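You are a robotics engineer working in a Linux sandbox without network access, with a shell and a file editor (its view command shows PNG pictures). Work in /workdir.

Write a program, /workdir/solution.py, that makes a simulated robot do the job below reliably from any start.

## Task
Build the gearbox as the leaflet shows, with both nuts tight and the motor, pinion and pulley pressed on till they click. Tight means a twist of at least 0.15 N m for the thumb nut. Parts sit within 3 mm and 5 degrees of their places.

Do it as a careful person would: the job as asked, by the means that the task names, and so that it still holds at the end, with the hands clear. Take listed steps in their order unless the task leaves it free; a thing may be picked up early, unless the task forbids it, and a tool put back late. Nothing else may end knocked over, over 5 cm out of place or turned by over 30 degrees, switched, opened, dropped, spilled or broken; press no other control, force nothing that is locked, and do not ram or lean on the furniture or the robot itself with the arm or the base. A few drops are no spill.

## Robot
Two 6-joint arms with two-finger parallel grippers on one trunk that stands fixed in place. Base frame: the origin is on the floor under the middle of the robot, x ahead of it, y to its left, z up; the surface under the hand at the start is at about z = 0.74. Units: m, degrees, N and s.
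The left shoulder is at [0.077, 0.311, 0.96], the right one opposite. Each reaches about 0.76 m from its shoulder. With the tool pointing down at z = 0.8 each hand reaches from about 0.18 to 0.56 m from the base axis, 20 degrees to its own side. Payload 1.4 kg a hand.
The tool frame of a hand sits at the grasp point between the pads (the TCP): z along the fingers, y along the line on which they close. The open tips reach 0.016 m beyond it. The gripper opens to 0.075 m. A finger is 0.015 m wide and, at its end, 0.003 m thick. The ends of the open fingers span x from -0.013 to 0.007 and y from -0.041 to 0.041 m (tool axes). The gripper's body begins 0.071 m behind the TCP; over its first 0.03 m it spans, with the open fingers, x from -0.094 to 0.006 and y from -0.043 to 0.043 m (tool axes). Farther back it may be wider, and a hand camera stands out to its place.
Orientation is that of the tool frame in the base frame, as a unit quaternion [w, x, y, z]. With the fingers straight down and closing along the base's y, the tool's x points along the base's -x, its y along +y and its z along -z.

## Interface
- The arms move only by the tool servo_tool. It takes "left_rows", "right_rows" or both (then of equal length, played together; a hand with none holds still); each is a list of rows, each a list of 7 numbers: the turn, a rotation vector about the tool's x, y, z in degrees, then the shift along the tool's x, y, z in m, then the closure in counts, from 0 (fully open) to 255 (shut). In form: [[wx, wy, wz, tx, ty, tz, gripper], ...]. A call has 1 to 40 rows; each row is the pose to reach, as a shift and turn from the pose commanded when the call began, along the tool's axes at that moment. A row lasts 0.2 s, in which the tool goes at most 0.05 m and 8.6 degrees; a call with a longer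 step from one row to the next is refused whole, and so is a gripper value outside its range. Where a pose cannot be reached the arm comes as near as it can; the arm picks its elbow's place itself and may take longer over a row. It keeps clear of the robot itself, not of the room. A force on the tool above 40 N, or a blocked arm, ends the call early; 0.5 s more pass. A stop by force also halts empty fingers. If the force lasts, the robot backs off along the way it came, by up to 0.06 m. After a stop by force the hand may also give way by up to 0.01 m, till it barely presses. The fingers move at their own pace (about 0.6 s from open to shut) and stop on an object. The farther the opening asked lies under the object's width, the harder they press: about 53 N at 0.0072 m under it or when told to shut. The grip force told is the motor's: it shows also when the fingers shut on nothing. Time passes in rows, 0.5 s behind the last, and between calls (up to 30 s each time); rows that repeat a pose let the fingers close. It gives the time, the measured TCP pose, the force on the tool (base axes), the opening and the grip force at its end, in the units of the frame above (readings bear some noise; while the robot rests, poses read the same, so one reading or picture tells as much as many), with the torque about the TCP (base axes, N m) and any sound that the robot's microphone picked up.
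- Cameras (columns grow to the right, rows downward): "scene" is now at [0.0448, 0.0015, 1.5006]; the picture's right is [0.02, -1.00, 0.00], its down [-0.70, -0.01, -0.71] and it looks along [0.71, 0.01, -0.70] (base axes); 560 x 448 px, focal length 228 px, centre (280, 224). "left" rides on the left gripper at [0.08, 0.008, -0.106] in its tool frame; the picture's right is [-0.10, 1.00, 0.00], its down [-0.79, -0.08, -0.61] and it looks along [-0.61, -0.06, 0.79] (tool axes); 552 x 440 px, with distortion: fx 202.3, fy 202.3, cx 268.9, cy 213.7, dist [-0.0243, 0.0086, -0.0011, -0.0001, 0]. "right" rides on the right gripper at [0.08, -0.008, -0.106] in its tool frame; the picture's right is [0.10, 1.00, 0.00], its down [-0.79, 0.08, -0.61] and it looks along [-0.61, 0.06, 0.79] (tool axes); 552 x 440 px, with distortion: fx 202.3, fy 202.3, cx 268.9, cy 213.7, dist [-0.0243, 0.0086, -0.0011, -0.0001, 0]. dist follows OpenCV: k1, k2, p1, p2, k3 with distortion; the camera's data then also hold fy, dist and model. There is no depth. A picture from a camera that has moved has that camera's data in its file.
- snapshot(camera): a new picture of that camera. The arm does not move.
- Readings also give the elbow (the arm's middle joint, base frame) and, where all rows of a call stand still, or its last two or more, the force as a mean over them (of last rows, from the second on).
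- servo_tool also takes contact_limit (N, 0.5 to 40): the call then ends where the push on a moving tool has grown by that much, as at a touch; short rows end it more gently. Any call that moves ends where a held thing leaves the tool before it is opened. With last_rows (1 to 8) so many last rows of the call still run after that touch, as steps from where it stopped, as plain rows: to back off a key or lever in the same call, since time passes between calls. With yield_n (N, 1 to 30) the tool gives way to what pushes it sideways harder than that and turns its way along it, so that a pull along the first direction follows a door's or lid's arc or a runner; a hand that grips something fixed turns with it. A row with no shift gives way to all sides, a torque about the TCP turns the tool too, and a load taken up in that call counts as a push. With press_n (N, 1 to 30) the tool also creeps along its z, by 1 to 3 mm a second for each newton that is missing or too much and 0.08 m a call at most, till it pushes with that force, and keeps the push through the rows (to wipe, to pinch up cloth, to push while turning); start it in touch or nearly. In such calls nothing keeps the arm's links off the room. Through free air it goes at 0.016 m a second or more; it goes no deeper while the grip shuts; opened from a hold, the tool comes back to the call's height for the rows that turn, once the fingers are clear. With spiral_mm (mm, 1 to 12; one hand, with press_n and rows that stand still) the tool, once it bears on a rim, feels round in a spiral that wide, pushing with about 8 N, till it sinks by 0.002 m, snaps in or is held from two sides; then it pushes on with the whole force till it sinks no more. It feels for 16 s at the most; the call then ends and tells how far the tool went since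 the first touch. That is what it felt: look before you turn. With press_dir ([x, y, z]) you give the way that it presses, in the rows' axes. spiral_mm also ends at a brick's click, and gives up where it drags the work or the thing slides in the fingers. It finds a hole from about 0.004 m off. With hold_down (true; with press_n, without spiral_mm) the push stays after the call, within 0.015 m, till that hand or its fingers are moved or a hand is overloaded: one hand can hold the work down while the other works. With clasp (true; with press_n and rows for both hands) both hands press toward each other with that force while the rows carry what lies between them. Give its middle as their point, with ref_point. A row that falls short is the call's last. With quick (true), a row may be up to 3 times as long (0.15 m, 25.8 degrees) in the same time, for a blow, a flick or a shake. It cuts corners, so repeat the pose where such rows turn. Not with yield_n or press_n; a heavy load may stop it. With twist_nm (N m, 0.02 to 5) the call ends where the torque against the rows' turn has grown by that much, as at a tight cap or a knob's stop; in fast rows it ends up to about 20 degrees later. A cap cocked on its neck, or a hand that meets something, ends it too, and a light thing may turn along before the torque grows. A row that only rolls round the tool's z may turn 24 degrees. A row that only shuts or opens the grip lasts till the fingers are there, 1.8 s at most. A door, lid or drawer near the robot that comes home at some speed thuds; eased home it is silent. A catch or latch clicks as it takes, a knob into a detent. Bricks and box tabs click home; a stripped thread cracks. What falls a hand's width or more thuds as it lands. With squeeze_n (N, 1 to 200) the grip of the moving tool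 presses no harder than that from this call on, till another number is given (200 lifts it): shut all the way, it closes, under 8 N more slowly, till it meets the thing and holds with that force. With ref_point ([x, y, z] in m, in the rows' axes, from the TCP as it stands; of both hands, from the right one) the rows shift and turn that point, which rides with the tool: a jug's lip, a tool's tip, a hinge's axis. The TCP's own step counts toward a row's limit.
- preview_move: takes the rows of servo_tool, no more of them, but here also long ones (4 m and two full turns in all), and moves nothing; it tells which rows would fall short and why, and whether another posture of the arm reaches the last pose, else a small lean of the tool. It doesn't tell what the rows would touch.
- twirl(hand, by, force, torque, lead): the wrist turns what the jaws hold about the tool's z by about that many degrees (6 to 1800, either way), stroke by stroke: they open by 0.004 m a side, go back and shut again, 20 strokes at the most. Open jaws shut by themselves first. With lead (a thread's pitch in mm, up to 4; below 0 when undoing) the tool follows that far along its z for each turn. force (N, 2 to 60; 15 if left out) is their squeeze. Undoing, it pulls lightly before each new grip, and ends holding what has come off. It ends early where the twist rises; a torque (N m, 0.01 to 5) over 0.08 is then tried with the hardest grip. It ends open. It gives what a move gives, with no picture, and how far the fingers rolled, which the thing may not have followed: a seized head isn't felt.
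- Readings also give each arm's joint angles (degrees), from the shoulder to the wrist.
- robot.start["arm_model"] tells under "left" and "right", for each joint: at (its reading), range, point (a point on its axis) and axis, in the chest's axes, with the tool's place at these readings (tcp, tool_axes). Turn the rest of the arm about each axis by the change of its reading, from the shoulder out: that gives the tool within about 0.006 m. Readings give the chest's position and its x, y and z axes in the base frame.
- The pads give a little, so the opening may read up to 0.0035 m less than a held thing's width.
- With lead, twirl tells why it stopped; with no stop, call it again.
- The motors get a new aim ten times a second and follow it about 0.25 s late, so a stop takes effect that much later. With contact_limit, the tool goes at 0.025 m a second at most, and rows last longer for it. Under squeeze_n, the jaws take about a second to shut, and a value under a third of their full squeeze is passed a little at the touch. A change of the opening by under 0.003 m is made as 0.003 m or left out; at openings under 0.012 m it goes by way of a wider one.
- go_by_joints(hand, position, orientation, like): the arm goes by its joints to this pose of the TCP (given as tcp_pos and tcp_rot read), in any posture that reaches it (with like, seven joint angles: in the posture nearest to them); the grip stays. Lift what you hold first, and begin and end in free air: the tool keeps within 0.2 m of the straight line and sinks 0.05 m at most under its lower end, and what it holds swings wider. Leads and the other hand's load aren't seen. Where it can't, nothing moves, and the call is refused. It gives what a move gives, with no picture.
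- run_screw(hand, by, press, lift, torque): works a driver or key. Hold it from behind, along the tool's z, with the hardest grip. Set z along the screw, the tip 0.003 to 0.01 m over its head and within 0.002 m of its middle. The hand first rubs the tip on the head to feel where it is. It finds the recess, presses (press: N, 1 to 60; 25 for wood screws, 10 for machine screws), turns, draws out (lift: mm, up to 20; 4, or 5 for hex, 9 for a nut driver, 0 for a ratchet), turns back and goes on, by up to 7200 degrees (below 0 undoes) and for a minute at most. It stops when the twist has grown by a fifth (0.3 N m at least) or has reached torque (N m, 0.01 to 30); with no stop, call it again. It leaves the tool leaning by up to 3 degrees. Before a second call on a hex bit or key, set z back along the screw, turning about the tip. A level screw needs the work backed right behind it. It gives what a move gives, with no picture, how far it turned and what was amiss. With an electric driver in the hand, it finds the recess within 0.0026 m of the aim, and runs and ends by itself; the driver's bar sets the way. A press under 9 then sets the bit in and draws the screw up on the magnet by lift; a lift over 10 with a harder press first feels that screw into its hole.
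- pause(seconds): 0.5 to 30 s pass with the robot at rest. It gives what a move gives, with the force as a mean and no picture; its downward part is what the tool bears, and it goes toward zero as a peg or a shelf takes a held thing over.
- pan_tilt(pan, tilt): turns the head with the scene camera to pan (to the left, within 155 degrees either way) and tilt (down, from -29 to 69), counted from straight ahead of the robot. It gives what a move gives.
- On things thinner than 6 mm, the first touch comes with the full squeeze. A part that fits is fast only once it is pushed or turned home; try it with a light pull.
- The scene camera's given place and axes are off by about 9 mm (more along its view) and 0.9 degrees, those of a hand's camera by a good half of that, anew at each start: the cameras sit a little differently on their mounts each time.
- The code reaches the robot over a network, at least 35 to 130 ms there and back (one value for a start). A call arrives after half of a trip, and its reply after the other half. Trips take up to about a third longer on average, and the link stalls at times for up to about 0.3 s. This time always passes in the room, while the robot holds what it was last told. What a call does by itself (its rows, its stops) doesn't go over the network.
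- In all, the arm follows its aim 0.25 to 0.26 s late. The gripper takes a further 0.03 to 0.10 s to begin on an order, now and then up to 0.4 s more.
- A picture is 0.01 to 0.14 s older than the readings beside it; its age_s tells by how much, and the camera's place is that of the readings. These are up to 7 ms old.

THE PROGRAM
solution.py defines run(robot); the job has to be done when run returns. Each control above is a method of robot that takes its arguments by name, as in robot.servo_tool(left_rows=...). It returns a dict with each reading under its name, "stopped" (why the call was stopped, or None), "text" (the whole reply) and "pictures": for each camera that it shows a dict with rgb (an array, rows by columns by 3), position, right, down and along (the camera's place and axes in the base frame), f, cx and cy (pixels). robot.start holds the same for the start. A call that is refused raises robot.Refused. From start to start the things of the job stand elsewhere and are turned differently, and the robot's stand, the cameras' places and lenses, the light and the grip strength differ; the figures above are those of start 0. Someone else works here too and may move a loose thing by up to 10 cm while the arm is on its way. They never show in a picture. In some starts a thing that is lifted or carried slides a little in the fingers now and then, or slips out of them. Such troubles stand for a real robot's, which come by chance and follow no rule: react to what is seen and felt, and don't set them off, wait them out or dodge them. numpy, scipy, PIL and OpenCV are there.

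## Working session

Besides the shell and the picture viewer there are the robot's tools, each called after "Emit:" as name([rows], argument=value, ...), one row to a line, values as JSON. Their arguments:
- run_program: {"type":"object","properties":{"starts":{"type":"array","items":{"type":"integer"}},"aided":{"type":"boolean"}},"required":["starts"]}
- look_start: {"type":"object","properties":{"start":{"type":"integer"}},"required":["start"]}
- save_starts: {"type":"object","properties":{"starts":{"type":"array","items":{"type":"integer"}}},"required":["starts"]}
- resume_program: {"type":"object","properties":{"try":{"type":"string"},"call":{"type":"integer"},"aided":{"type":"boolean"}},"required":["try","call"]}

Start 0 reads:
clock: 0.0
left_tcp_pos: [0.2649, 0.4615, 0.9813]
left_tcp_rot: [0.002, -0.003, 1.0, 0.002]
left_ft_force: [0.7, 0.3, -0.4]
left_moment: [0.02, 0.0, -0.02]
left_finger_gap: 0.075
left_finger_force: 0.1
left_joint angles: [-32.9, 5.1, 0.0, 98.9, 75.7, 90.1, -32.7]
left_elbow: [0.096, 0.324, 1.223]
right_tcp_pos: [0.2963, -0.1529, 1.0037]
right_tcp_rot: [0.0, 0.0, 1.0, 0.005]
right_ft_force: [-0.3, 0.2, 0.5]
right_moment: [0.01, -0.01, 0.0]
right_finger_gap: 0.075
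right_finger_force: 0.0
right_joint angles: [27.4, 9.7, 0.0, 88.7, 81.3, 89.5, 27.4]
right_elbow: [0.117, -0.27, 1.22]
chest position: [0.0, 0.0, 0.96]
chest axes: [[1.0, 0.0, 0.0], [0.0, 1.0, 0.0], [0.0, 0.0, 1.0]]
head pan, tilt: [1.0, 44.6]
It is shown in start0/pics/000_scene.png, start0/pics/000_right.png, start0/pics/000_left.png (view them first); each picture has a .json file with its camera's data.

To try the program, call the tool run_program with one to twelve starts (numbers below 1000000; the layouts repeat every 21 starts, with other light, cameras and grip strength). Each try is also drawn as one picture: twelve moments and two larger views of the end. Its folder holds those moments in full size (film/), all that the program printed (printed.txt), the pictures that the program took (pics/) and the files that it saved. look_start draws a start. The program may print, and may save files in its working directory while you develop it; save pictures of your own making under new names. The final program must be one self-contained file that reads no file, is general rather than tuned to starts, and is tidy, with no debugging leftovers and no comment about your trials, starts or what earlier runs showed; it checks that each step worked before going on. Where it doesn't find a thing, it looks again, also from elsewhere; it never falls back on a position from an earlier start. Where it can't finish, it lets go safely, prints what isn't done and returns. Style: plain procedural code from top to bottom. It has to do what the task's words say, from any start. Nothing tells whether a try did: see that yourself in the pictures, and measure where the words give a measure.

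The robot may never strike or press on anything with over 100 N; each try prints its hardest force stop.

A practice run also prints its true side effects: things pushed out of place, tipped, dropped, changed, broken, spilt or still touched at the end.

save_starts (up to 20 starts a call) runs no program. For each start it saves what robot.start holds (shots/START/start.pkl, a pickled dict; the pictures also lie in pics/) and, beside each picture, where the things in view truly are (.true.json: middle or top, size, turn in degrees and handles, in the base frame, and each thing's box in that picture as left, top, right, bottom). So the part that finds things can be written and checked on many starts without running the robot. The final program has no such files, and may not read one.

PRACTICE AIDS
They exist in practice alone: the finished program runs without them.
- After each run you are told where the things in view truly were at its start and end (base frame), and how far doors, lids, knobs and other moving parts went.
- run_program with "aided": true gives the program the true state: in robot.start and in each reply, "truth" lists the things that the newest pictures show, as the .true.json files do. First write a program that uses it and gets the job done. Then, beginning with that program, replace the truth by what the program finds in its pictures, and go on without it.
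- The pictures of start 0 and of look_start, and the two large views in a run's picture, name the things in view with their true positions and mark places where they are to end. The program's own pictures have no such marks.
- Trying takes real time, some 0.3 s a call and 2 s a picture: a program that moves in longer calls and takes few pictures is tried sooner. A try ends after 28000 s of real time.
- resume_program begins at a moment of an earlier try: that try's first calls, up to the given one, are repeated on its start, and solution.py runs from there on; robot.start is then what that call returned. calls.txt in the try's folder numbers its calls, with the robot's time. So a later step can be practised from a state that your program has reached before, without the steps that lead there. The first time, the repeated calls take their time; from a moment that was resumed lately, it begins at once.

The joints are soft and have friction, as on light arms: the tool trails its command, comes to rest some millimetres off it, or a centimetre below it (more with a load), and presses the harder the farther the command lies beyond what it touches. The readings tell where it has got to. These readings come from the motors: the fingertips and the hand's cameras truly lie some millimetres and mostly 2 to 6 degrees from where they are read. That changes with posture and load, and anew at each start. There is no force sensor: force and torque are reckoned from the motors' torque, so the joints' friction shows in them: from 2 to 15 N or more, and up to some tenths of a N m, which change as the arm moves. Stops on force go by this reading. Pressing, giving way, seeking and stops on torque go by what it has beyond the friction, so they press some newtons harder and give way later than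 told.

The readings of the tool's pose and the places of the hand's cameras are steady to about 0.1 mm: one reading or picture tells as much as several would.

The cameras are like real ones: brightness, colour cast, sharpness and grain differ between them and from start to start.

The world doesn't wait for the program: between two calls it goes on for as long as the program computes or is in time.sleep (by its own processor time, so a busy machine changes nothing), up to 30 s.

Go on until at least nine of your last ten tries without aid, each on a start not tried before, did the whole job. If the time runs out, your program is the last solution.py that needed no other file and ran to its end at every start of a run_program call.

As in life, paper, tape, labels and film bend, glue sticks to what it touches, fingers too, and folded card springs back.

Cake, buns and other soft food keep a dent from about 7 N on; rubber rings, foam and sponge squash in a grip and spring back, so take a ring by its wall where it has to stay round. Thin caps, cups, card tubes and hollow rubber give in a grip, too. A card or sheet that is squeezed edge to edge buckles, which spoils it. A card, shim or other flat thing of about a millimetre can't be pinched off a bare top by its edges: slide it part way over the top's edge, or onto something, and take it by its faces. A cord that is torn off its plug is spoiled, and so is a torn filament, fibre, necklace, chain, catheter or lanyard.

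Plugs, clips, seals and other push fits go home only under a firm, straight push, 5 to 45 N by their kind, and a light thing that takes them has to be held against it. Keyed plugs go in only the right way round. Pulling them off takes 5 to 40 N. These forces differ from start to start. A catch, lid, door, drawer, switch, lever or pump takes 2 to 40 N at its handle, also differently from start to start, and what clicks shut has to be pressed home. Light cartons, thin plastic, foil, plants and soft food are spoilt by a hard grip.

```bash
cd /workdir; ls -laR . | head -50; cat start0/pics/*.json; nproc; free -g; python3 -c "import numpy, scipy, cv2, sys; print(sys.version, numpy.__version__, scipy.__version__, cv2.__version__)"
```

```text
.:
total 16
drwxr-xr-x  4 agent agent 4096 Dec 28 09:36 .
drwxr-xr-x 22 root  root  4096 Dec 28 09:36 ..
drwxr-xr-x  2 agent agent 4096 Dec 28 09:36 pics
drwxr-xr-x  3 agent agent 4096 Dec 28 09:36 start0

./pics:
total 8
drwxr-xr-x 2 agent agent 4096 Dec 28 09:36 .
drwxr-xr-x 4 agent agent 4096 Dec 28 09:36 ..

./start0:
total 12
drwxr-xr-x 3 agent agent 4096 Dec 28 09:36 .
drwxr-xr-x 4 agent agent 4096 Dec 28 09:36 ..
drwxr-xr-x 2 agent agent 4096 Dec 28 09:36 pics

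./start0/pics:
total 1040
drwxr-xr-x 2 agent agent   4096 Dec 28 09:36 .
drwxr-xr-x 3 agent agent   4096 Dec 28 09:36 ..
-rw-r--r-- 1 agent agent    277 Jan  1  1970 000_left.json
-rw-r--r-- 1 agent agent 305348 Jan  1  1970 000_left.png
-rw-r--r-- 1 agent agent    279 Jan  1  1970 000_right.json
-rw-r--r-- 1 agent agent 373796 Jan  1  1970 000_right.png
-rw-r--r-- 1 agent agent    198 Jan  1  1970 000_scene.json
-rw-r--r-- 1 agent agent 357790 Jan  1  1970 000_scene.png
{"position": [0.1857, 0.468, 1.0868], "right": [0.0942, 0.9956, 0.0051], "down": [0.7849, -0.0774, 0.6148], "along": [0.6125, -0.0539, -0.7886], "f": 202.3, "cx": 268.9, "cy": 213.7, "fy": 202.3, "dist": [-0.0243, 0.0086, -0.0011, -0.0001, 0], "model": "radial", "age_s": 0.03}{"position": [0.2158, -0.1614, 1.1094], "right": [-0.0964, 0.9953, 0.0105], "down": [0.7866, 0.0697, 0.6135], "along": [0.6099, 0.0675, -0.7896], "f": 202.3, "cx": 268.9, "cy": 213.7, "fy": 202.3, "dist": [-0.0243, 0.0086, -0.0011, -0.0001, 0], "model": "radial", "age_s": 0.044}{"position": [0.0448, 0.0015, 1.5006], "right": [0.0173, -0.9999, 0.0], "down": [-0.7016, -0.0121, -0.7124], "along": [0.7123, 0.0123, -0.7017], "f": 227.7, "cx": 280.0, "cy": 224.0, "age_s": 0.023}2
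               total        used        free      shared  buff/cache   available
Mem:               3           0           3           0           0           3
Swap:              0           0           0
3.13.15 (main, Aug  5 2026, 12:25:43) [GCC 15.3.0] 2.3.5 1.16.1 4.12.0
```

View /workdir/start0/pics/000_scene.png

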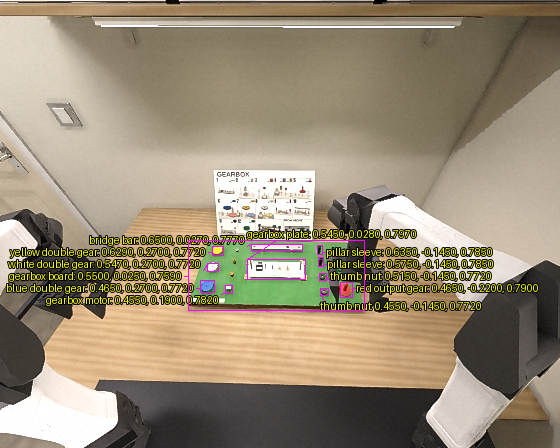

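View /workdir/start0/pics/000_right.png

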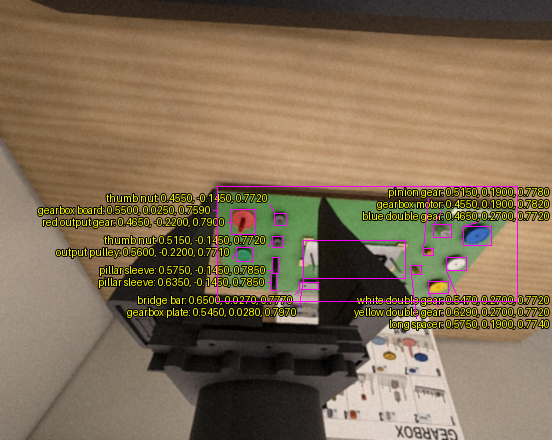

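View /workdir/start0/pics/000_left.png

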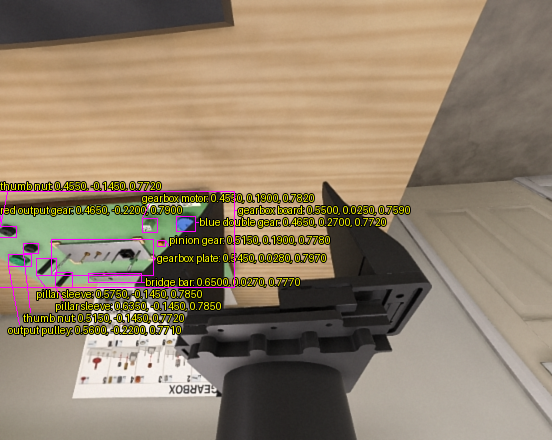

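Emit:
save_starts(starts=[0,1,2,3,4,5,6,7,8,9,10,11,12,13,14,15,16,17,18,19])

```text
shots/0: start.pkl, pics/000_scene.true.json, pics/000_right.true.json, pics/000_left.true.json
shots/1: start.pkl, pics/000_scene.true.json, pics/000_right.true.json, pics/000_left.true.json
shots/2: start.pkl, pics/000_scene.true.json, pics/000_right.true.json, pics/000_left.true.json
shots/3: start.pkl, pics/000_scene.true.json, pics/000_right.true.json, pics/000_left.true.json
shots/4: start.pkl, pics/000_scene.true.json, pics/000_right.true.json, pics/000_left.true.json
shots/5: start.pkl, pics/000_scene.true.json, pics/000_right.true.json, pics/000_left.true.json
shots/6: start.pkl, pics/000_scene.true.json, pics/000_right.true.json, pics/000_left.true.json
shots/7: start.pkl, pics/000_scene.true.json, pics/000_right.true.json, pics/000_left.true.json
shots/8: start.pkl, pics/000_scene.true.json, pics/000_right.true.json, pics/000_left.true.json
shots/9: start.pkl, pics/000_scene.true.json, pics/000_right.true.json, pics/000_left.true.json
shots/10: start.pkl, pics/000_scene.true.json, pics/000_right.true.json, pics/000_left.true.json
shots/11: start.pkl, pics/000_scene.true.json, pics/000_right.true.json, pics/000_left.true.json
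shots/12: start.pkl, pics/000_scene.true.json, pics/000_right.true.json, pics/000_left.true.json
shots/13: start.pkl, pics/000_scene.true.json, pics/000_right.true.json, pics/000_left.true.json
shots/14: start.pkl, pics/000_scene.true.json, pics/000_right.true.json, pics/000_left.true.json
shots/15: start.pkl, pics/000_scene.true.json, pics/000_right.true.json, pics/000_left.true.json
shots/16: start.pkl, pics/000_scene.true.json, pics/000_right.true.json, pics/000_left.true.json
shots/17: start.pkl, pics/000_scene.true.json, pics/000_right.true.json, pics/000_left.true.json
shots/18: start.pkl, pics/000_scene.true.json, pics/000_right.true.json, pics/000_left.true.json
shots/19: start.pkl, pics/000_scene.true.json, pics/000_right.true.json, pics/000_left.true.json
```

Emit:
look_start(start=1)

```text
clock: 0.0
left_tcp_pos: [0.2627, 0.4589, 1.0257]
left_tcp_rot: [0.001, 0.0, 1.0, 0.003]
left_ft_force: [-0.3, -0.3, -1.2]
left_moment: [0.01, 0.04, 0.01]
left_finger_gap: 0.075
left_finger_force: 0.2
left_joint angles: [-32.6, 5.1, 0.0, 88.8, 85.7, 90.3, -32.6]
left_elbow: [0.097, 0.324, 1.2231]
right_tcp_pos: [0.2643, -0.4631, 0.9826]
right_tcp_rot: [0.006, 0.002, 1.0, 0.001]
right_ft_force: [0.3, 0.3, -0.5]
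right_moment: [-0.02, -0.05, 0.04]
right_finger_gap: 0.075
right_finger_force: 0.2
right_joint angles: [-33.5, 5.0, 0.0, 98.7, 75.8, 89.5, -33.3]
right_elbow: [0.096, -0.3241, 1.223]
chest position: [0.0, 0.0, 0.9601]
chest axes: [[1.0, 0.0, 0.0], [0.0, 1.0, 0.0], [0.0, 0.0, 1.0]]
head pan, tilt: [2.4, 50.3]
pictures: runs/002_start1/pics/000_scene.png, runs/002_start1/pics/000_right.png, runs/002_start1/pics/000_left.png
```

```bash
cd /workdir; ls -R shots/0 runs; cat shots/0/pics/000_scene.true.json; echo; python3 -c "
import pickle
d=pickle.load(open('shots/0/start.pkl','rb'))
for k,v in d.items():
    if k=='pictures':
        for c,p in v.items(): print(c,{a:(b if a!='rgb' else b.shape) for a,b in p.items()})
    else: print(k,':',v)
"
```

```text
runs:
002_start1

runs/002_start1:
pics

runs/002_start1/pics:
000_left.json
000_left.png
000_right.json
000_right.png
000_scene.json
000_scene.png

shots/0:
pics
start.pkl

shots/0/pics:
000_left.json
000_left.png
000_left.true.json
000_right.json
000_right.png
000_right.true.json
000_scene.json
000_scene.png
000_scene.true.json
{"time_s": 0.0, "things": [{"name": "white double gear", "centre": [0.547, 0.27, 0.772], "size": [0.036, 0.036, 0.014], "yaw": -90.0, "tilt": 0, "foot_top_z": [0.765, 0.779], "box": [207, 263, 218, 271]}, {"name": "yellow double gear", "centre": [0.629, 0.27, 0.772], "size": [0.04, 0.04, 0.014], "yaw": -90.0, "tilt": 0, "foot_top_z": [0.765, 0.779], "box": [212, 246, 223, 255]}, {"name": "blue double gear", "centre": [0.465, 0.27, 0.772], "size": [0.044, 0.044, 0.014], "yaw": -90.0, "tilt": 0, "foot_top_z": [0.765, 0.779], "box": [200, 280, 214, 292]}, {"name": "red output gear", "centre": [0.465, -0.22, 0.79], "size": [0.048, 0.048, 0.05], "yaw": -90.0, "tilt": 0, "foot_top_z": [0.765, 0.815],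 "box": [340, 282, 352, 297]}, {"name": "long spacer", "centre": [0.575, 0.19, 0.774], "size": [0.012, 0.012, 0.019], "yaw": -90.0, "tilt": 0, "foot_top_z": [0.765, 0.784]}, {"name": "pillar sleeve", "centre": [0.575, -0.145, 0.785], "size": [0.014, 0.014, 0.04], "yaw": -90.0, "tilt": 0, "foot_top_z": [0.765, 0.805], "box": [318, 257, 323, 266]}, {"name": "pillar sleeve", "centre": [0.635, -0.145, 0.785], "size": [0.014, 0.014, 0.04], "yaw": -90.0, "tilt": 0, "foot_top_z": [0.765, 0.805], "box": [317, 245, 322, 254]}, {"name": "bridge bar", "centre": [0.65, 0.027, 0.777], "size": [0.209, 0.022, 0.005], "yaw": -90.0, "tilt": 0, "foot_top_z": [0.775, 0.78], "box": [251, 244, 302, 250]}, {"name": "gearbox motor", "centre": [0.455, 0.19, 0.782], "size": [0.02, 0.015, 0.034], "yaw": -90.0, "tilt": 0, "foot_top_z": [0.765, 0.799], "box": [225, 285, 232, 293]}, {"name": "pinion gear", "centre": [0.515, 0.19, 0.778], "size": [0.012, 0.012, 0.01], "yaw": -90.0, "tilt": 0, "foot_top_z": [0.773, 0.783]}, {"name": "thumb nut", "centre": [0.455, -0.145, 0.772], "size": [0.024, 0.024, 0.014], "yaw": -90.0, "tilt": 0, "foot_top_z": [0.765, 0.779], "box": [320, 288, 328, 295]}, {"name": "thumb nut", "centre": [0.515, -0.145, 0.772], "size": [0.024, 0.024, 0.014], "yaw": -90.0, "tilt": 0, "foot_top_z": [0.765, 0.779], "box": [319, 273, 326, 280]}, {"name": "output pulley", "centre": [0.56, -0.22, 0.771], "size": [0.036, 0.036, 0.012], "yaw": -90.0, "tilt": 0, "foot_top_z": [0.765, 0.777]}, {"name": "gearbox plate", "centre": [0.545, 0.028, 0.797], "size": [0.215, 0.07, 0.064], "yaw": -90.0, "tilt": 0, "foot_top_z": [0.765, 0.829], "box": [247, 259, 305, 279]}, {"name": "gearbox board", "centre": [0.55, 0.025, 0.759], "size": [0.6, 0.29, 0.039], "yaw": -90.0, "tilt": 0, "foot_top_z": [0.74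, 0.779], "box": [188, 240, 364, 310]}]}
stopped : None
text : clock: 0.0
left_tcp_pos: [0.2649, 0.4615, 0.9813]
left_tcp_rot: [0.002, -0.003, 1.0, 0.002]
left_ft_force: [0.7, 0.3, -0.4]
left_moment: [0.02, 0.0, -0.02]
left_finger_gap: 0.075
left_finger_force: 0.1
left_joint angles: [-32.9, 5.1, 0.0, 98.9, 75.7, 90.1, -32.7]
left_elbow: [0.096, 0.324, 1.223]
right_tcp_pos: [0.2963, -0.1529, 1.0037]
right_tcp_rot: [0.0, 0.0, 1.0, 0.005]
right_ft_force: [-0.3, 0.2, 0.5]
right_moment: [0.01, -0.01, 0.0]
right_finger_gap: 0.075
right_finger_force: 0.0
right_joint angles: [27.4, 9.7, 0.0, 88.7, 81.3, 89.5, 27.4]
right_elbow: [0.117, -0.27, 1.22]
chest position: [0.0, 0.0, 0.96]
chest axes: [[1.0, 0.0, 0.0], [0.0, 1.0, 0.0], [0.0, 0.0, 1.0]]
head pan, tilt: [1.0, 44.6]
clock : 0.0
left_tcp_pos : [0.2649, 0.4615, 0.9813]
left_tcp_rot : [0.002, -0.003, 1.0, 0.002]
left_ft_force : [0.7, 0.3, -0.4]
left_moment : [0.02, 0.0, -0.02]
left_finger_gap : 0.075
left_finger_force : 0.1
left_joint angles : [-32.9, 5.1, 0.0, 98.9, 75.7, 90.1, -32.7]
left_elbow : [0.096, 0.324, 1.223]
right_tcp_pos : [0.2963, -0.1529, 1.0037]
right_tcp_rot : [0.0, 0.0, 1.0, 0.005]
right_ft_force : [-0.3, 0.2, 0.5]
right_moment : [0.01, -0.01, 0.0]
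right_finger_gap : 0.075
right_finger_force : 0.0
right_joint angles : [27.4, 9.7, 0.0, 88.7, 81.3, 89.5, 27.4]
right_elbow : [0.117, -0.27, 1.22]
chest position : [0.0, 0.0, 0.96]
chest axes : [[1.0, 0.0, 0.0], [0.0, 1.0, 0.0], [0.0, 0.0, 1.0]]
head pan, tilt : [1.0, 44.6]
scene {'position': array([4.4800e-02, 1.5000e-03, 1.5006e+00]), 'right': array([ 0.0173, -0.9999,  0.    ]), 'down': array([-0.7016, -0.0121, -0.7124]), 'along': array([ 0.7123,  0.0123, -0.7017]), 'f': 227.7, 'cx': 280.0, 'cy': 224.0, 'age_s': 0.023, 'rgb': (448, 560, 3)}
right {'position': array([ 0.2158, -0.1614,  1.1094]), 'right': array([-0.0964,  0.9953,  0.0105]), 'down': array([0.7866, 0.0697, 0.6135]), 'along': array([ 0.6099,  0.0675, -0.7896]), 'f': 202.3, 'cx': 268.9, 'cy': 213.7, 'fy': 202.3, 'dist': array([-0.0243,  0.0086, -0.0011, -0.0001,  0.    ]), 'model': 'radial', 'age_s': 0.044, 'rgb': (440, 552, 3)}
left {'position': array([0.1857, 0.468 , 1.0868]), 'right': array([0.0942, 0.9956, 0.0051]), 'down': array([ 0.7849, -0.0774,  0.6148]), 'along': array([ 0.6125, -0.0539, -0.7886]), 'f': 202.3, 'cx': 268.9, 'cy': 213.7, 'fy': 202.3, 'dist': array([-0.0243,  0.0086, -0.0011, -0.0001,  0.    ]), 'model': 'radial', 'age_s': 0.03, 'rgb': (440, 552, 3)}
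arm_model : {'left': {'at': [-32.95, 5.09, 0.0, 98.92, 75.69, 90.07, -32.69], 'range': [[-148.0, 173.0], [-88.0, 118.0], [0.0, 0.0], [2.0, 175.0], [-88.0, 88.0], [2.0, 178.0], [-118.0, 118.0]], 'point': [[0.06, 0.3, -0.0409], [0.0768, 0.3109, 0.0], [0.0768, 0.3109, 0.0], [0.0964, 0.3236, 0.263], [0.3081, 0.4608, 0.2619], [0.3416, 0.4825, 0.1881], [0.3086, 0.4611, 0.1526]], 'axis': [[0.0, 0.0, -1.0], [-0.5438, 0.8392, 0.0], [0.0, 0.0, 0.0], [-0.5438, 0.8392, 0.0], [-0.5438, 0.8392, 0.0], [0.8392, 0.5438, 0.0053], [-0.0037, -0.004, 1.0]], 'slides': [False, False, False, False, False, False, False], 'tcp': [0.2651, 0.4615, 0.0214], 'tool_axes': [[-1.0, -0.0045, -0.0038], [-0.0045, 1.0, 0.004], [0.0037, 0.004, -1.0]]}, 'right': {'at': [27.43, 9.66, 0.0, 88.73, 81.32, 89.51, 27.43], 'range': [[-148.0, 173.0], [-88.0, 118.0], [0.0, 0.0], [2.0, 175.0], [-88.0, 88.0], [2.0, 178.0], [-118.0, 118.0]], 'point': [[0.06, -0.3, -0.0409], [0.0777, -0.2908, 0.0], [0.0777, -0.2908, 0.0], [0.1171, -0.2704, 0.2603], [0.34, -0.1547, 0.2838], [0.3754, -0.1363, 0.21], [0.3403, -0.1542, 0.1746]], 'axis': [[0.0, 0.0, 1.0], [-0.4607, 0.8876, 0.0], [0.0, 0.0, 0.0], [-0.4607, 0.8876, 0.0], [-0.4607, 0.8876, 0.0], [-0.8876, -0.4606, -0.005], [0.0005, 0.0098, -1.0]], 'slides': [False, False, False, False, False, False, False], 'tcp': [0.2964, -0.1529, 0.0435], 'tool_axes': [[-1.0, 0.0, -0.0005], [0.0, 1.0, 0.0098], [0.0005, 0.0098, -1.0]]}}
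```

View /workdir/runs/002_start1/pics/000_scene.png

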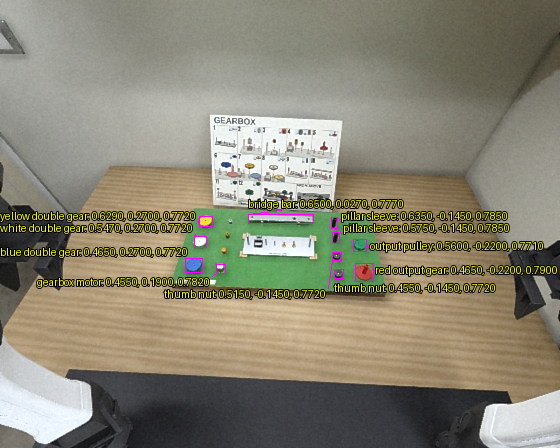

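```bash
cd /workdir; python3 -c "
import json,pickle
for s in range(20):
    th={}
    for c in ['scene','left','right']:
        t=json.load(open(f'shots/{s}/pics/000_{c}.true.json'))['things']
        for x in t:
            th[(x['name'],tuple(x['centre']))]=x
    d=pickle.load(open(f'shots/{s}/start.pkl','rb'))
    print('---',s,d['left_tcp_pos'],d['right_tcp_pos'],d['head pan, tilt'],d['pictures']['scene']['position'],d['pictures']['scene']['f'],d['pictures']['left']['f'],d['pictures']['right']['f'], d['chest position'])
    print('   '+'; '.join(f\"{k[0]} {k[1]} {x['yaw']}\" for k,x in sorted(th.items())))
"
python3 -c "
from PIL import Image
im=Image.open('shots/1/pics/000_scene.png').crop((160,100,400,310)).resize((1440,1260),Image.LANCZOS); im.save('/tmp/a.png')"
```

```text
--- 0 [0.2649, 0.4615, 0.9813] [0.2963, -0.1529, 1.0037] [1.0, 44.6] [4.4800e-02 1.5000e-03 1.5006e+00] 227.7 202.3 202.3 [0.0, 0.0, 0.96]
   blue double gear (0.465, 0.27, 0.772) -90.0; bridge bar (0.65, 0.027, 0.777) -90.0; gearbox board (0.55, 0.025, 0.759) -90.0; gearbox motor (0.455, 0.19, 0.782) -90.0; gearbox plate (0.545, 0.028, 0.797) -90.0; long spacer (0.575, 0.19, 0.774) -90.0; output pulley (0.56, -0.22, 0.771) -90.0; pillar sleeve (0.575, -0.145, 0.785) -90.0; pillar sleeve (0.635, -0.145, 0.785) -90.0; pinion gear (0.515, 0.19, 0.778) -90.0; red output gear (0.465, -0.22, 0.79) -90.0; thumb nut (0.455, -0.145, 0.772) -90.0; thumb nut (0.515, -0.145, 0.772) -90.0; white double gear (0.547, 0.27, 0.772) -90.0; yellow double gear (0.629, 0.27, 0.772) -90.0
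--- 1 [0.2627, 0.4589, 1.0257] [0.2643, -0.4631, 0.9826] [2.4, 50.3] [0.0388 0.0036 1.4919] 286.9 202.3 202.3 [0.0, 0.0, 0.9601]
   blue double gear (0.465, 0.27, 0.772) -90.0; bridge bar (0.65, 0.027, 0.777) -90.0; gearbox motor (0.455, 0.19, 0.782) -90.0; long spacer (0.575, 0.19, 0.774) -90.0; output pulley (0.56, -0.22, 0.771) -90.0; pillar sleeve (0.575, -0.145, 0.785) -90.0; pillar sleeve (0.635, -0.145, 0.785) -90.0; pinion gear (0.515, 0.19, 0.778) -90.0; red output gear (0.465, -0.22, 0.79) -90.0; short spacer (0.635, 0.19, 0.77) -90.0; thumb nut (0.455, -0.145, 0.772) -90.0; thumb nut (0.515, -0.145, 0.772) -90.0; white double gear (0.547, 0.27, 0.772) -90.0; yellow double gear (0.629, 0.27, 0.772) -90.0
--- 2 [0.2643, 0.4625, 0.9799] [0.2629, -0.4659, 0.9803] [-10.1, 66.4] [ 0.0171 -0.0112  1.4708] 231.1 202.3 202.3 [-0.0, -0.0001, 0.96]
   blue double gear (0.465, 0.27, 0.772) -90.0; bridge bar (0.65, 0.028, 0.777) -90.0; gearbox motor (0.455, 0.19, 0.782) -90.0; long spacer (0.575, 0.19, 0.774) -90.0; output pulley (0.56, -0.22, 0.771) -90.0; pillar sleeve (0.575, -0.145, 0.785) -90.0; pillar sleeve (0.635, -0.145, 0.785) -90.0; pinion gear (0.515, 0.19, 0.778) -90.0; red output gear (0.465, -0.22, 0.79) -90.0; short spacer (0.635, 0.19, 0.77) -90.0; thumb nut (0.455, -0.145, 0.772) -90.0; thumb nut (0.515, -0.145, 0.772) -90.0; white double gear (0.547, 0.27, 0.772) -90.0; yellow double gear (0.629, 0.27, 0.772) -90.0
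--- 3 [0.2638, 0.4624, 0.9794] [0.2624, -0.4654, 0.9837] [0.6, 60.3] [2.670e-02 8.000e-04 1.478e+00] 274.8 202.3 202.3 [0.0, -0.0003, 0.9601]
   blue double gear (0.465, 0.27, 0.772) -90.0; bridge bar (0.65, 0.028, 0.777) -90.0; gearbox motor (0.455, 0.19, 0.782) -90.0; long spacer (0.575, 0.19, 0.774) -90.0; output pulley (0.56, -0.22, 0.771) -90.0; pillar sleeve (0.575, -0.145, 0.785) -90.0; pillar sleeve (0.635, -0.145, 0.785) -90.0; pinion gear (0.515, 0.19, 0.778) -90.0; red output gear (0.465, -0.22, 0.79) -90.0; short spacer (0.635, 0.19, 0.77) -90.0; thumb nut (0.455, -0.145, 0.772) -90.0; thumb nut (0.515, -0.145, 0.772) -90.0; white double gear (0.547, 0.27, 0.772) -90.0; yellow double gear (0.629, 0.27, 0.772) -90.0
--- 4 [0.2626, 0.4612, 0.9801] [0.2928, -0.1595, 0.9818] [16.6, 52.4] [0.033  0.0237 1.4887] 239.4 202.3 202.3 [-0.0001, -0.0, 0.96]
   blue double gear (0.465, 0.27, 0.772) -90.0; bridge bar (0.65, 0.028, 0.777) -90.0; gearbox board (0.55, 0.025, 0.759) -90.0; gearbox motor (0.455, 0.19, 0.782) -90.0; gearbox plate (0.545, 0.028, 0.797) -90.0; long spacer (0.575, 0.19, 0.774) -90.0; output pulley (0.56, -0.22, 0.771) -90.0; pillar sleeve (0.575, -0.145, 0.785) -90.0; pillar sleeve (0.635, -0.145, 0.785) -90.0; pinion gear (0.515, 0.19, 0.778) -90.0; red output gear (0.465, -0.22, 0.79) -90.0; thumb nut (0.455, -0.145, 0.772) -90.0; thumb nut (0.515, -0.145, 0.772) -90.0; white double gear (0.547, 0.27, 0.772) -90.0; yellow double gear (0.629, 0.27, 0.772) -90.0
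--- 5 [0.2647, 0.4627, 1.0117] [0.2638, -0.4642, 1.0111] [2.8, 48.4] [0.0408 0.0042 1.4947] 284.6 202.3 202.3 [0.0, 0.0, 0.9598]
   blue double gear (0.465, 0.27, 0.772) -90.0; bridge bar (0.65, 0.027, 0.777) -90.0; gearbox motor (0.455, 0.19, 0.782) -90.0; long spacer (0.575, 0.19, 0.774) -90.0; output pulley (0.56, -0.22, 0.771) -90.0; pillar sleeve (0.575, -0.145, 0.785) -90.0; pillar sleeve (0.635, -0.145, 0.785) -90.0; pinion gear (0.515, 0.19, 0.778) -90.0; red output gear (0.465, -0.22, 0.79) -90.0; short spacer (0.635, 0.19, 0.77) -90.0; thumb nut (0.455, -0.145, 0.772) -90.0; thumb nut (0.515, -0.145, 0.772) -90.0; white double gear (0.547, 0.27, 0.772) -90.0; yellow double gear (0.629, 0.27, 0.772) -90.0
--- 6 [0.2644, 0.4621, 0.9793] [0.2602, -0.4634, 0.9796] [1.6, 62.4] [0.0237 0.002  1.4755] 249.3 202.3 202.3 [-0.0, 0.0, 0.9601]
   blue double gear (0.465, 0.27, 0.772) -90.0; bridge bar (0.65, 0.027, 0.777) -90.0; gearbox motor (0.455, 0.19, 0.782) -90.0; long spacer (0.575, 0.19, 0.774) -90.0; output pulley (0.56, -0.22, 0.771) -90.0; pillar sleeve (0.575, -0.145, 0.785) -90.0; pillar sleeve (0.635, -0.145, 0.785) -90.0; pinion gear (0.515, 0.19, 0.778) -90.0; red output gear (0.465, -0.22, 0.79) -90.0; short spacer (0.635, 0.19, 0.77) -90.0; thumb nut (0.455, -0.145, 0.772) -90.0; thumb nut (0.515, -0.145, 0.772) -90.0; white double gear (0.547, 0.27, 0.772) -90.0; yellow double gear (0.629, 0.27, 0.772) -90.0
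--- 7 [0.2623, 0.4608, 0.9791] [0.2627, -0.4664, 0.9795] [5.9, 46.4] [0.0458 0.0095 1.4944] 273.6 202.3 202.3 [0.0001, -0.0002, 0.9601]
   blue double gear (0.465, 0.27, 0.772) -90.0; bridge bar (0.65, 0.028, 0.777) -90.0; gearbox motor (0.455, 0.19, 0.782) -90.0; long spacer (0.575, 0.19, 0.774) -90.0; output pulley (0.56, -0.22, 0.771) -90.0; pillar sleeve (0.575, -0.145, 0.785) -90.0; pillar sleeve (0.635, -0.145, 0.785) -90.0; pinion gear (0.515, 0.19, 0.778) -90.0; red output gear (0.465, -0.22, 0.79) -90.0; short spacer (0.635, 0.19, 0.77) -90.0; thumb nut (0.455, -0.145, 0.772) -90.0; thumb nut (0.515, -0.145, 0.772) -90.0; white double gear (0.547, 0.27, 0.772) -90.0; yellow double gear (0.629, 0.27, 0.772) -90.0
--- 8 [0.2637, 0.4619, 0.9798] [0.2631, -0.4657, 0.9807] [-0.6, 63.7] [ 2.200e-02 -7.000e-04  1.474e+00] 253.5 202.3 202.3 [-0.0001, -0.0001, 0.96]
   blue double gear (0.465, 0.27, 0.772) -90.0; bridge bar (0.65, 0.028, 0.777) -90.0; gearbox motor (0.455, 0.19, 0.782) -90.0; long spacer (0.575, 0.19, 0.774) -90.0; output pulley (0.56, -0.22, 0.771) -90.0; pillar sleeve (0.575, -0.145, 0.785) -90.0; pillar sleeve (0.635, -0.145, 0.785) -90.0; pinion gear (0.515, 0.19, 0.778) -90.0; red output gear (0.465, -0.22, 0.79) -90.0; short spacer (0.635, 0.19, 0.77) -90.0; thumb nut (0.455, -0.145, 0.772) -90.0; thumb nut (0.515, -0.145, 0.772) -90.0; white double gear (0.547, 0.27, 0.772) -90.0; yellow double gear (0.629, 0.27, 0.772) -90.0
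--- 9 [0.2639, 0.4624, 0.9799] [0.2627, -0.4655, 0.9789] [11.1, 56.0] [0.0307 0.015  1.4837] 282.2 202.3 202.3 [-0.0, 0.0001, 0.96]
   blue double gear (0.465, 0.27, 0.772) -90.0; bridge bar (0.65, 0.028, 0.777) -90.0; gearbox motor (0.455, 0.19, 0.782) -90.0; long spacer (0.575, 0.19, 0.774) -90.0; output pulley (0.56, -0.22, 0.771) -90.0; pillar sleeve (0.575, -0.145, 0.785) -90.0; pillar sleeve (0.635, -0.145, 0.785) -90.0; pinion gear (0.515, 0.19, 0.778) -90.0; red output gear (0.465, -0.22, 0.79) -90.0; short spacer (0.635, 0.19, 0.77) -90.0; thumb nut (0.455, -0.145, 0.772) -90.0; thumb nut (0.515, -0.145, 0.772) -90.0; white double gear (0.547, 0.27, 0.772) -90.0; yellow double gear (0.629, 0.27, 0.772) -90.0
--- 10 [0.2635, 0.4616, 0.9805] [0.2623, -0.466, 0.9804] [5.6, 58.5] [0.0287 0.0073 1.4804] 272.9 202.3 202.3 [0.0, 0.0, 0.9599]
   blue double gear (0.465, 0.27, 0.772) -90.0; bridge bar (0.65, 0.028, 0.777) -90.0; gearbox motor (0.455, 0.19, 0.782) -90.0; long spacer (0.575, 0.19, 0.774) -90.0; output pulley (0.56, -0.22, 0.771) -90.0; pillar sleeve (0.575, -0.145, 0.785) -90.0; pillar sleeve (0.635, -0.145, 0.785) -90.0; pinion gear (0.515, 0.19, 0.778) -90.0; red output gear (0.465, -0.22, 0.79) -90.0; short spacer (0.635, 0.19, 0.77) -90.0; thumb nut (0.455, -0.145, 0.772) -90.0; thumb nut (0.515, -0.145, 0.772) -90.0; white double gear (0.547, 0.27, 0.772) -90.0; yellow double gear (0.629, 0.27, 0.772) -90.0
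--- 11 [0.2633, 0.4613, 0.9796] [0.2622, -0.4653, 1.0071] [-6.5, 49.0] [ 0.0398 -0.0098  1.4938] 287.1 202.3 202.3 [-0.0001, -0.0002, 0.9601]
   blue double gear (0.465, 0.27, 0.772) -90.0; bridge bar (0.65, 0.027, 0.777) -90.0; gearbox motor (0.455, 0.19, 0.782) -90.0; long spacer (0.575, 0.19, 0.774) -90.0; output pulley (0.56, -0.22, 0.771) -90.0; pillar sleeve (0.575, -0.145, 0.785) -90.0; pillar sleeve (0.635, -0.145, 0.785) -90.0; pinion gear (0.515, 0.19, 0.778) -90.0; red output gear (0.465, -0.22, 0.79) -90.0; short spacer (0.635, 0.19, 0.77) -90.0; thumb nut (0.455, -0.145, 0.772) -90.0; thumb nut (0.515, -0.145, 0.772) -90.0; white double gear (0.547, 0.27, 0.772) -90.0; yellow double gear (0.629, 0.27, 0.772) -90.0
--- 12 [0.2648, 0.4631, 1.0139] [0.2625, -0.4663, 0.9808] [-1.2, 54.9] [ 0.0336 -0.0016  1.4853] 221.0 202.3 202.3 [0.0, 0.0, 0.9601]
   blue double gear (0.465, 0.27, 0.772) -90.0; bridge bar (0.65, 0.027, 0.777) -90.0; gearbox motor (0.455, 0.19, 0.782) -90.0; long spacer (0.575, 0.19, 0.774) -90.0; output pulley (0.56, -0.22, 0.771) -90.0; pillar sleeve (0.575, -0.145, 0.785) -90.0; pillar sleeve (0.635, -0.145, 0.785) -90.0; pinion gear (0.515, 0.19, 0.778) -90.0; red output gear (0.465, -0.22, 0.79) -90.0; short spacer (0.635, 0.19, 0.77) -90.0; thumb nut (0.455, -0.145, 0.772) -90.0; thumb nut (0.515, -0.145, 0.772) -90.0; white double gear (0.547, 0.27, 0.772) -90.0; yellow double gear (0.629, 0.27, 0.772) -90.0
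--- 13 [0.2637, 0.4621, 0.9787] [0.2609, -0.4628, 1.032] [2.8, 45.7] [0.0436 0.0043 1.4989] 231.3 202.3 202.3 [0.0001, -0.0001, 0.96]
   blue double gear (0.465, 0.27, 0.772) -90.0; bridge bar (0.65, 0.027, 0.777) -90.0; gearbox motor (0.455, 0.19, 0.782) -90.0; long spacer (0.575, 0.19, 0.774) -90.0; output pulley (0.56, -0.22, 0.771) -90.0; pillar sleeve (0.575, -0.145, 0.785) -90.0; pillar sleeve (0.635, -0.145, 0.785) -90.0; pinion gear (0.515, 0.19, 0.778) -90.0; red output gear (0.465, -0.22, 0.79) -90.0; short spacer (0.635, 0.19, 0.77) -90.0; thumb nut (0.455, -0.145, 0.772) -90.0; thumb nut (0.515, -0.145, 0.772) -90.0; white double gear (0.547, 0.27, 0.772) -90.0; yellow double gear (0.629, 0.27, 0.772) -90.0
--- 14 [0.262, 0.4596, 1.0054] [0.263, -0.4657, 0.9835] [0.1, 51.5] [3.7500e-02 1.0000e-04 1.4901e+00] 264.6 202.3 202.3 [-0.0, -0.0002, 0.9602]
   blue double gear (0.465, 0.27, 0.772) -90.0; bridge bar (0.65, 0.028, 0.777) -90.0; gearbox motor (0.455, 0.19, 0.782) -90.0; long spacer (0.575, 0.19, 0.774) -90.0; output pulley (0.56, -0.22, 0.771) -90.0; pillar sleeve (0.575, -0.145, 0.785) -90.0; pillar sleeve (0.635, -0.145, 0.785) -90.0; pinion gear (0.515, 0.19, 0.778) -90.0; red output gear (0.465, -0.22, 0.79) -90.0; short spacer (0.635, 0.19, 0.77) -90.0; thumb nut (0.455, -0.145, 0.772) -90.0; thumb nut (0.515, -0.145, 0.772) -90.0; white double gear (0.547, 0.27, 0.772) -90.0; yellow double gear (0.629, 0.27, 0.772) -90.0
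--- 15 [0.2623, 0.4599, 1.0062] [0.2605, -0.4639, 0.979] [6.0, 64.1] [0.021  0.0071 1.4734] 211.7 202.3 202.3 [0.0001, 0.0001, 0.9598]
   blue double gear (0.465, 0.27, 0.772) -90.0; bridge bar (0.65, 0.028, 0.777) -90.0; gearbox motor (0.455, 0.19, 0.782) -90.0; long spacer (0.575, 0.19, 0.774) -90.0; output pulley (0.56, -0.22, 0.771) -90.0; pillar sleeve (0.575, -0.145, 0.785) -90.0; pillar sleeve (0.635, -0.145, 0.785) -90.0; pinion gear (0.515, 0.19, 0.778) -90.0; red output gear (0.465, -0.22, 0.79) -90.0; short spacer (0.635, 0.19, 0.77) -90.0; thumb nut (0.455, -0.145, 0.772) -90.0; thumb nut (0.515, -0.145, 0.772) -90.0; white double gear (0.547, 0.27, 0.772) -90.0; yellow double gear (0.629, 0.27, 0.772) -90.0
--- 16 [0.2641, 0.4628, 0.9802] [0.2601, -0.4622, 1.011] [-2.2, 64.0] [ 0.0215 -0.0026  1.4736] 261.5 202.3 202.3 [0.0001, -0.0, 0.9601]
   blue double gear (0.465, 0.27, 0.772) -90.0; bridge bar (0.65, 0.027, 0.777) -90.0; gearbox motor (0.455, 0.19, 0.782) -90.0; long spacer (0.575, 0.19, 0.774) -90.0; output pulley (0.56, -0.22, 0.771) -90.0; pillar sleeve (0.575, -0.145, 0.785) -90.0; pillar sleeve (0.635, -0.145, 0.785) -90.0; pinion gear (0.515, 0.19, 0.778) -90.0; red output gear (0.465, -0.22, 0.79) -90.0; short spacer (0.635, 0.19, 0.77) -90.0; thumb nut (0.455, -0.145, 0.772) -90.0; thumb nut (0.515, -0.145, 0.772) -90.0; white double gear (0.547, 0.27, 0.772) -90.0; yellow double gear (0.629, 0.27, 0.772) -90.0
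--- 17 [0.2642, 0.4622, 0.9801] [0.2626, -0.466, 0.9796] [15.4, 53.8] [0.0321 0.0214 1.4868] 245.3 202.3 202.3 [0.0001, -0.0, 0.9601]
   blue double gear (0.465, 0.27, 0.772) -90.0; bridge bar (0.65, 0.028, 0.777) -90.0; gearbox motor (0.455, 0.19, 0.782) -90.0; long spacer (0.575, 0.19, 0.774) -90.0; output pulley (0.56, -0.22, 0.771) -90.0; pillar sleeve (0.575, -0.145, 0.785) -90.0; pillar sleeve (0.635, -0.145, 0.785) -90.0; pinion gear (0.515, 0.19, 0.778) -90.0; red output gear (0.465, -0.22, 0.79) -90.0; short spacer (0.635, 0.19, 0.77) -90.0; thumb nut (0.455, -0.145, 0.772) -90.0; thumb nut (0.515, -0.145, 0.772) -90.0; white double gear (0.547, 0.27, 0.772) -90.0; yellow double gear (0.629, 0.27, 0.772) -90.0
--- 18 [0.2625, 0.4598, 1.0216] [0.2622, -0.4651, 0.9835] [12.9, 59.6] [0.0257 0.0165 1.479 ] 249.4 202.3 202.3 [-0.0, -0.0001, 0.9601]
   blue double gear (0.465, 0.27, 0.772) -90.0; bridge bar (0.65, 0.028, 0.777) -90.0; gearbox motor (0.455, 0.19, 0.782) -90.0; long spacer (0.575, 0.19, 0.774) -90.0; output pulley (0.56, -0.22, 0.771) -90.0; pillar sleeve (0.575, -0.145, 0.785) -90.0; pillar sleeve (0.635, -0.145, 0.785) -90.0; pinion gear (0.515, 0.19, 0.778) -90.0; red output gear (0.465, -0.22, 0.79) -90.0; short spacer (0.635, 0.19, 0.77) -90.0; thumb nut (0.455, -0.145, 0.772) -90.0; thumb nut (0.515, -0.145, 0.772) -90.0; white double gear (0.547, 0.27, 0.772) -90.0; yellow double gear (0.629, 0.27, 0.772) -90.0
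--- 19 [0.2625, 0.4598, 1.0264] [0.2635, -0.4647, 0.9805] [4.3, 63.7] [0.0217 0.005  1.4739] 226.1 202.3 202.3 [0.0001, 0.0, 0.9602]
   blue double gear (0.465, 0.27, 0.772) -90.0; bridge bar (0.65, 0.028, 0.777) -90.0; gearbox motor (0.455, 0.19, 0.782) -90.0; long spacer (0.575, 0.19, 0.774) -90.0; output pulley (0.56, -0.22, 0.771) -90.0; pillar sleeve (0.575, -0.145, 0.785) -90.0; pillar sleeve (0.635, -0.145, 0.785) -90.0; pinion gear (0.515, 0.19, 0.778) -90.0; red output gear (0.465, -0.22, 0.79) -90.0; short spacer (0.635, 0.19, 0.77) -90.0; thumb nut (0.455, -0.145, 0.772) -90.0; thumb nut (0.515, -0.145, 0.772) -90.0; white double gear (0.547, 0.27, 0.772) -90.0; yellow double gear (0.629, 0.27, 0.772) -90.0
```

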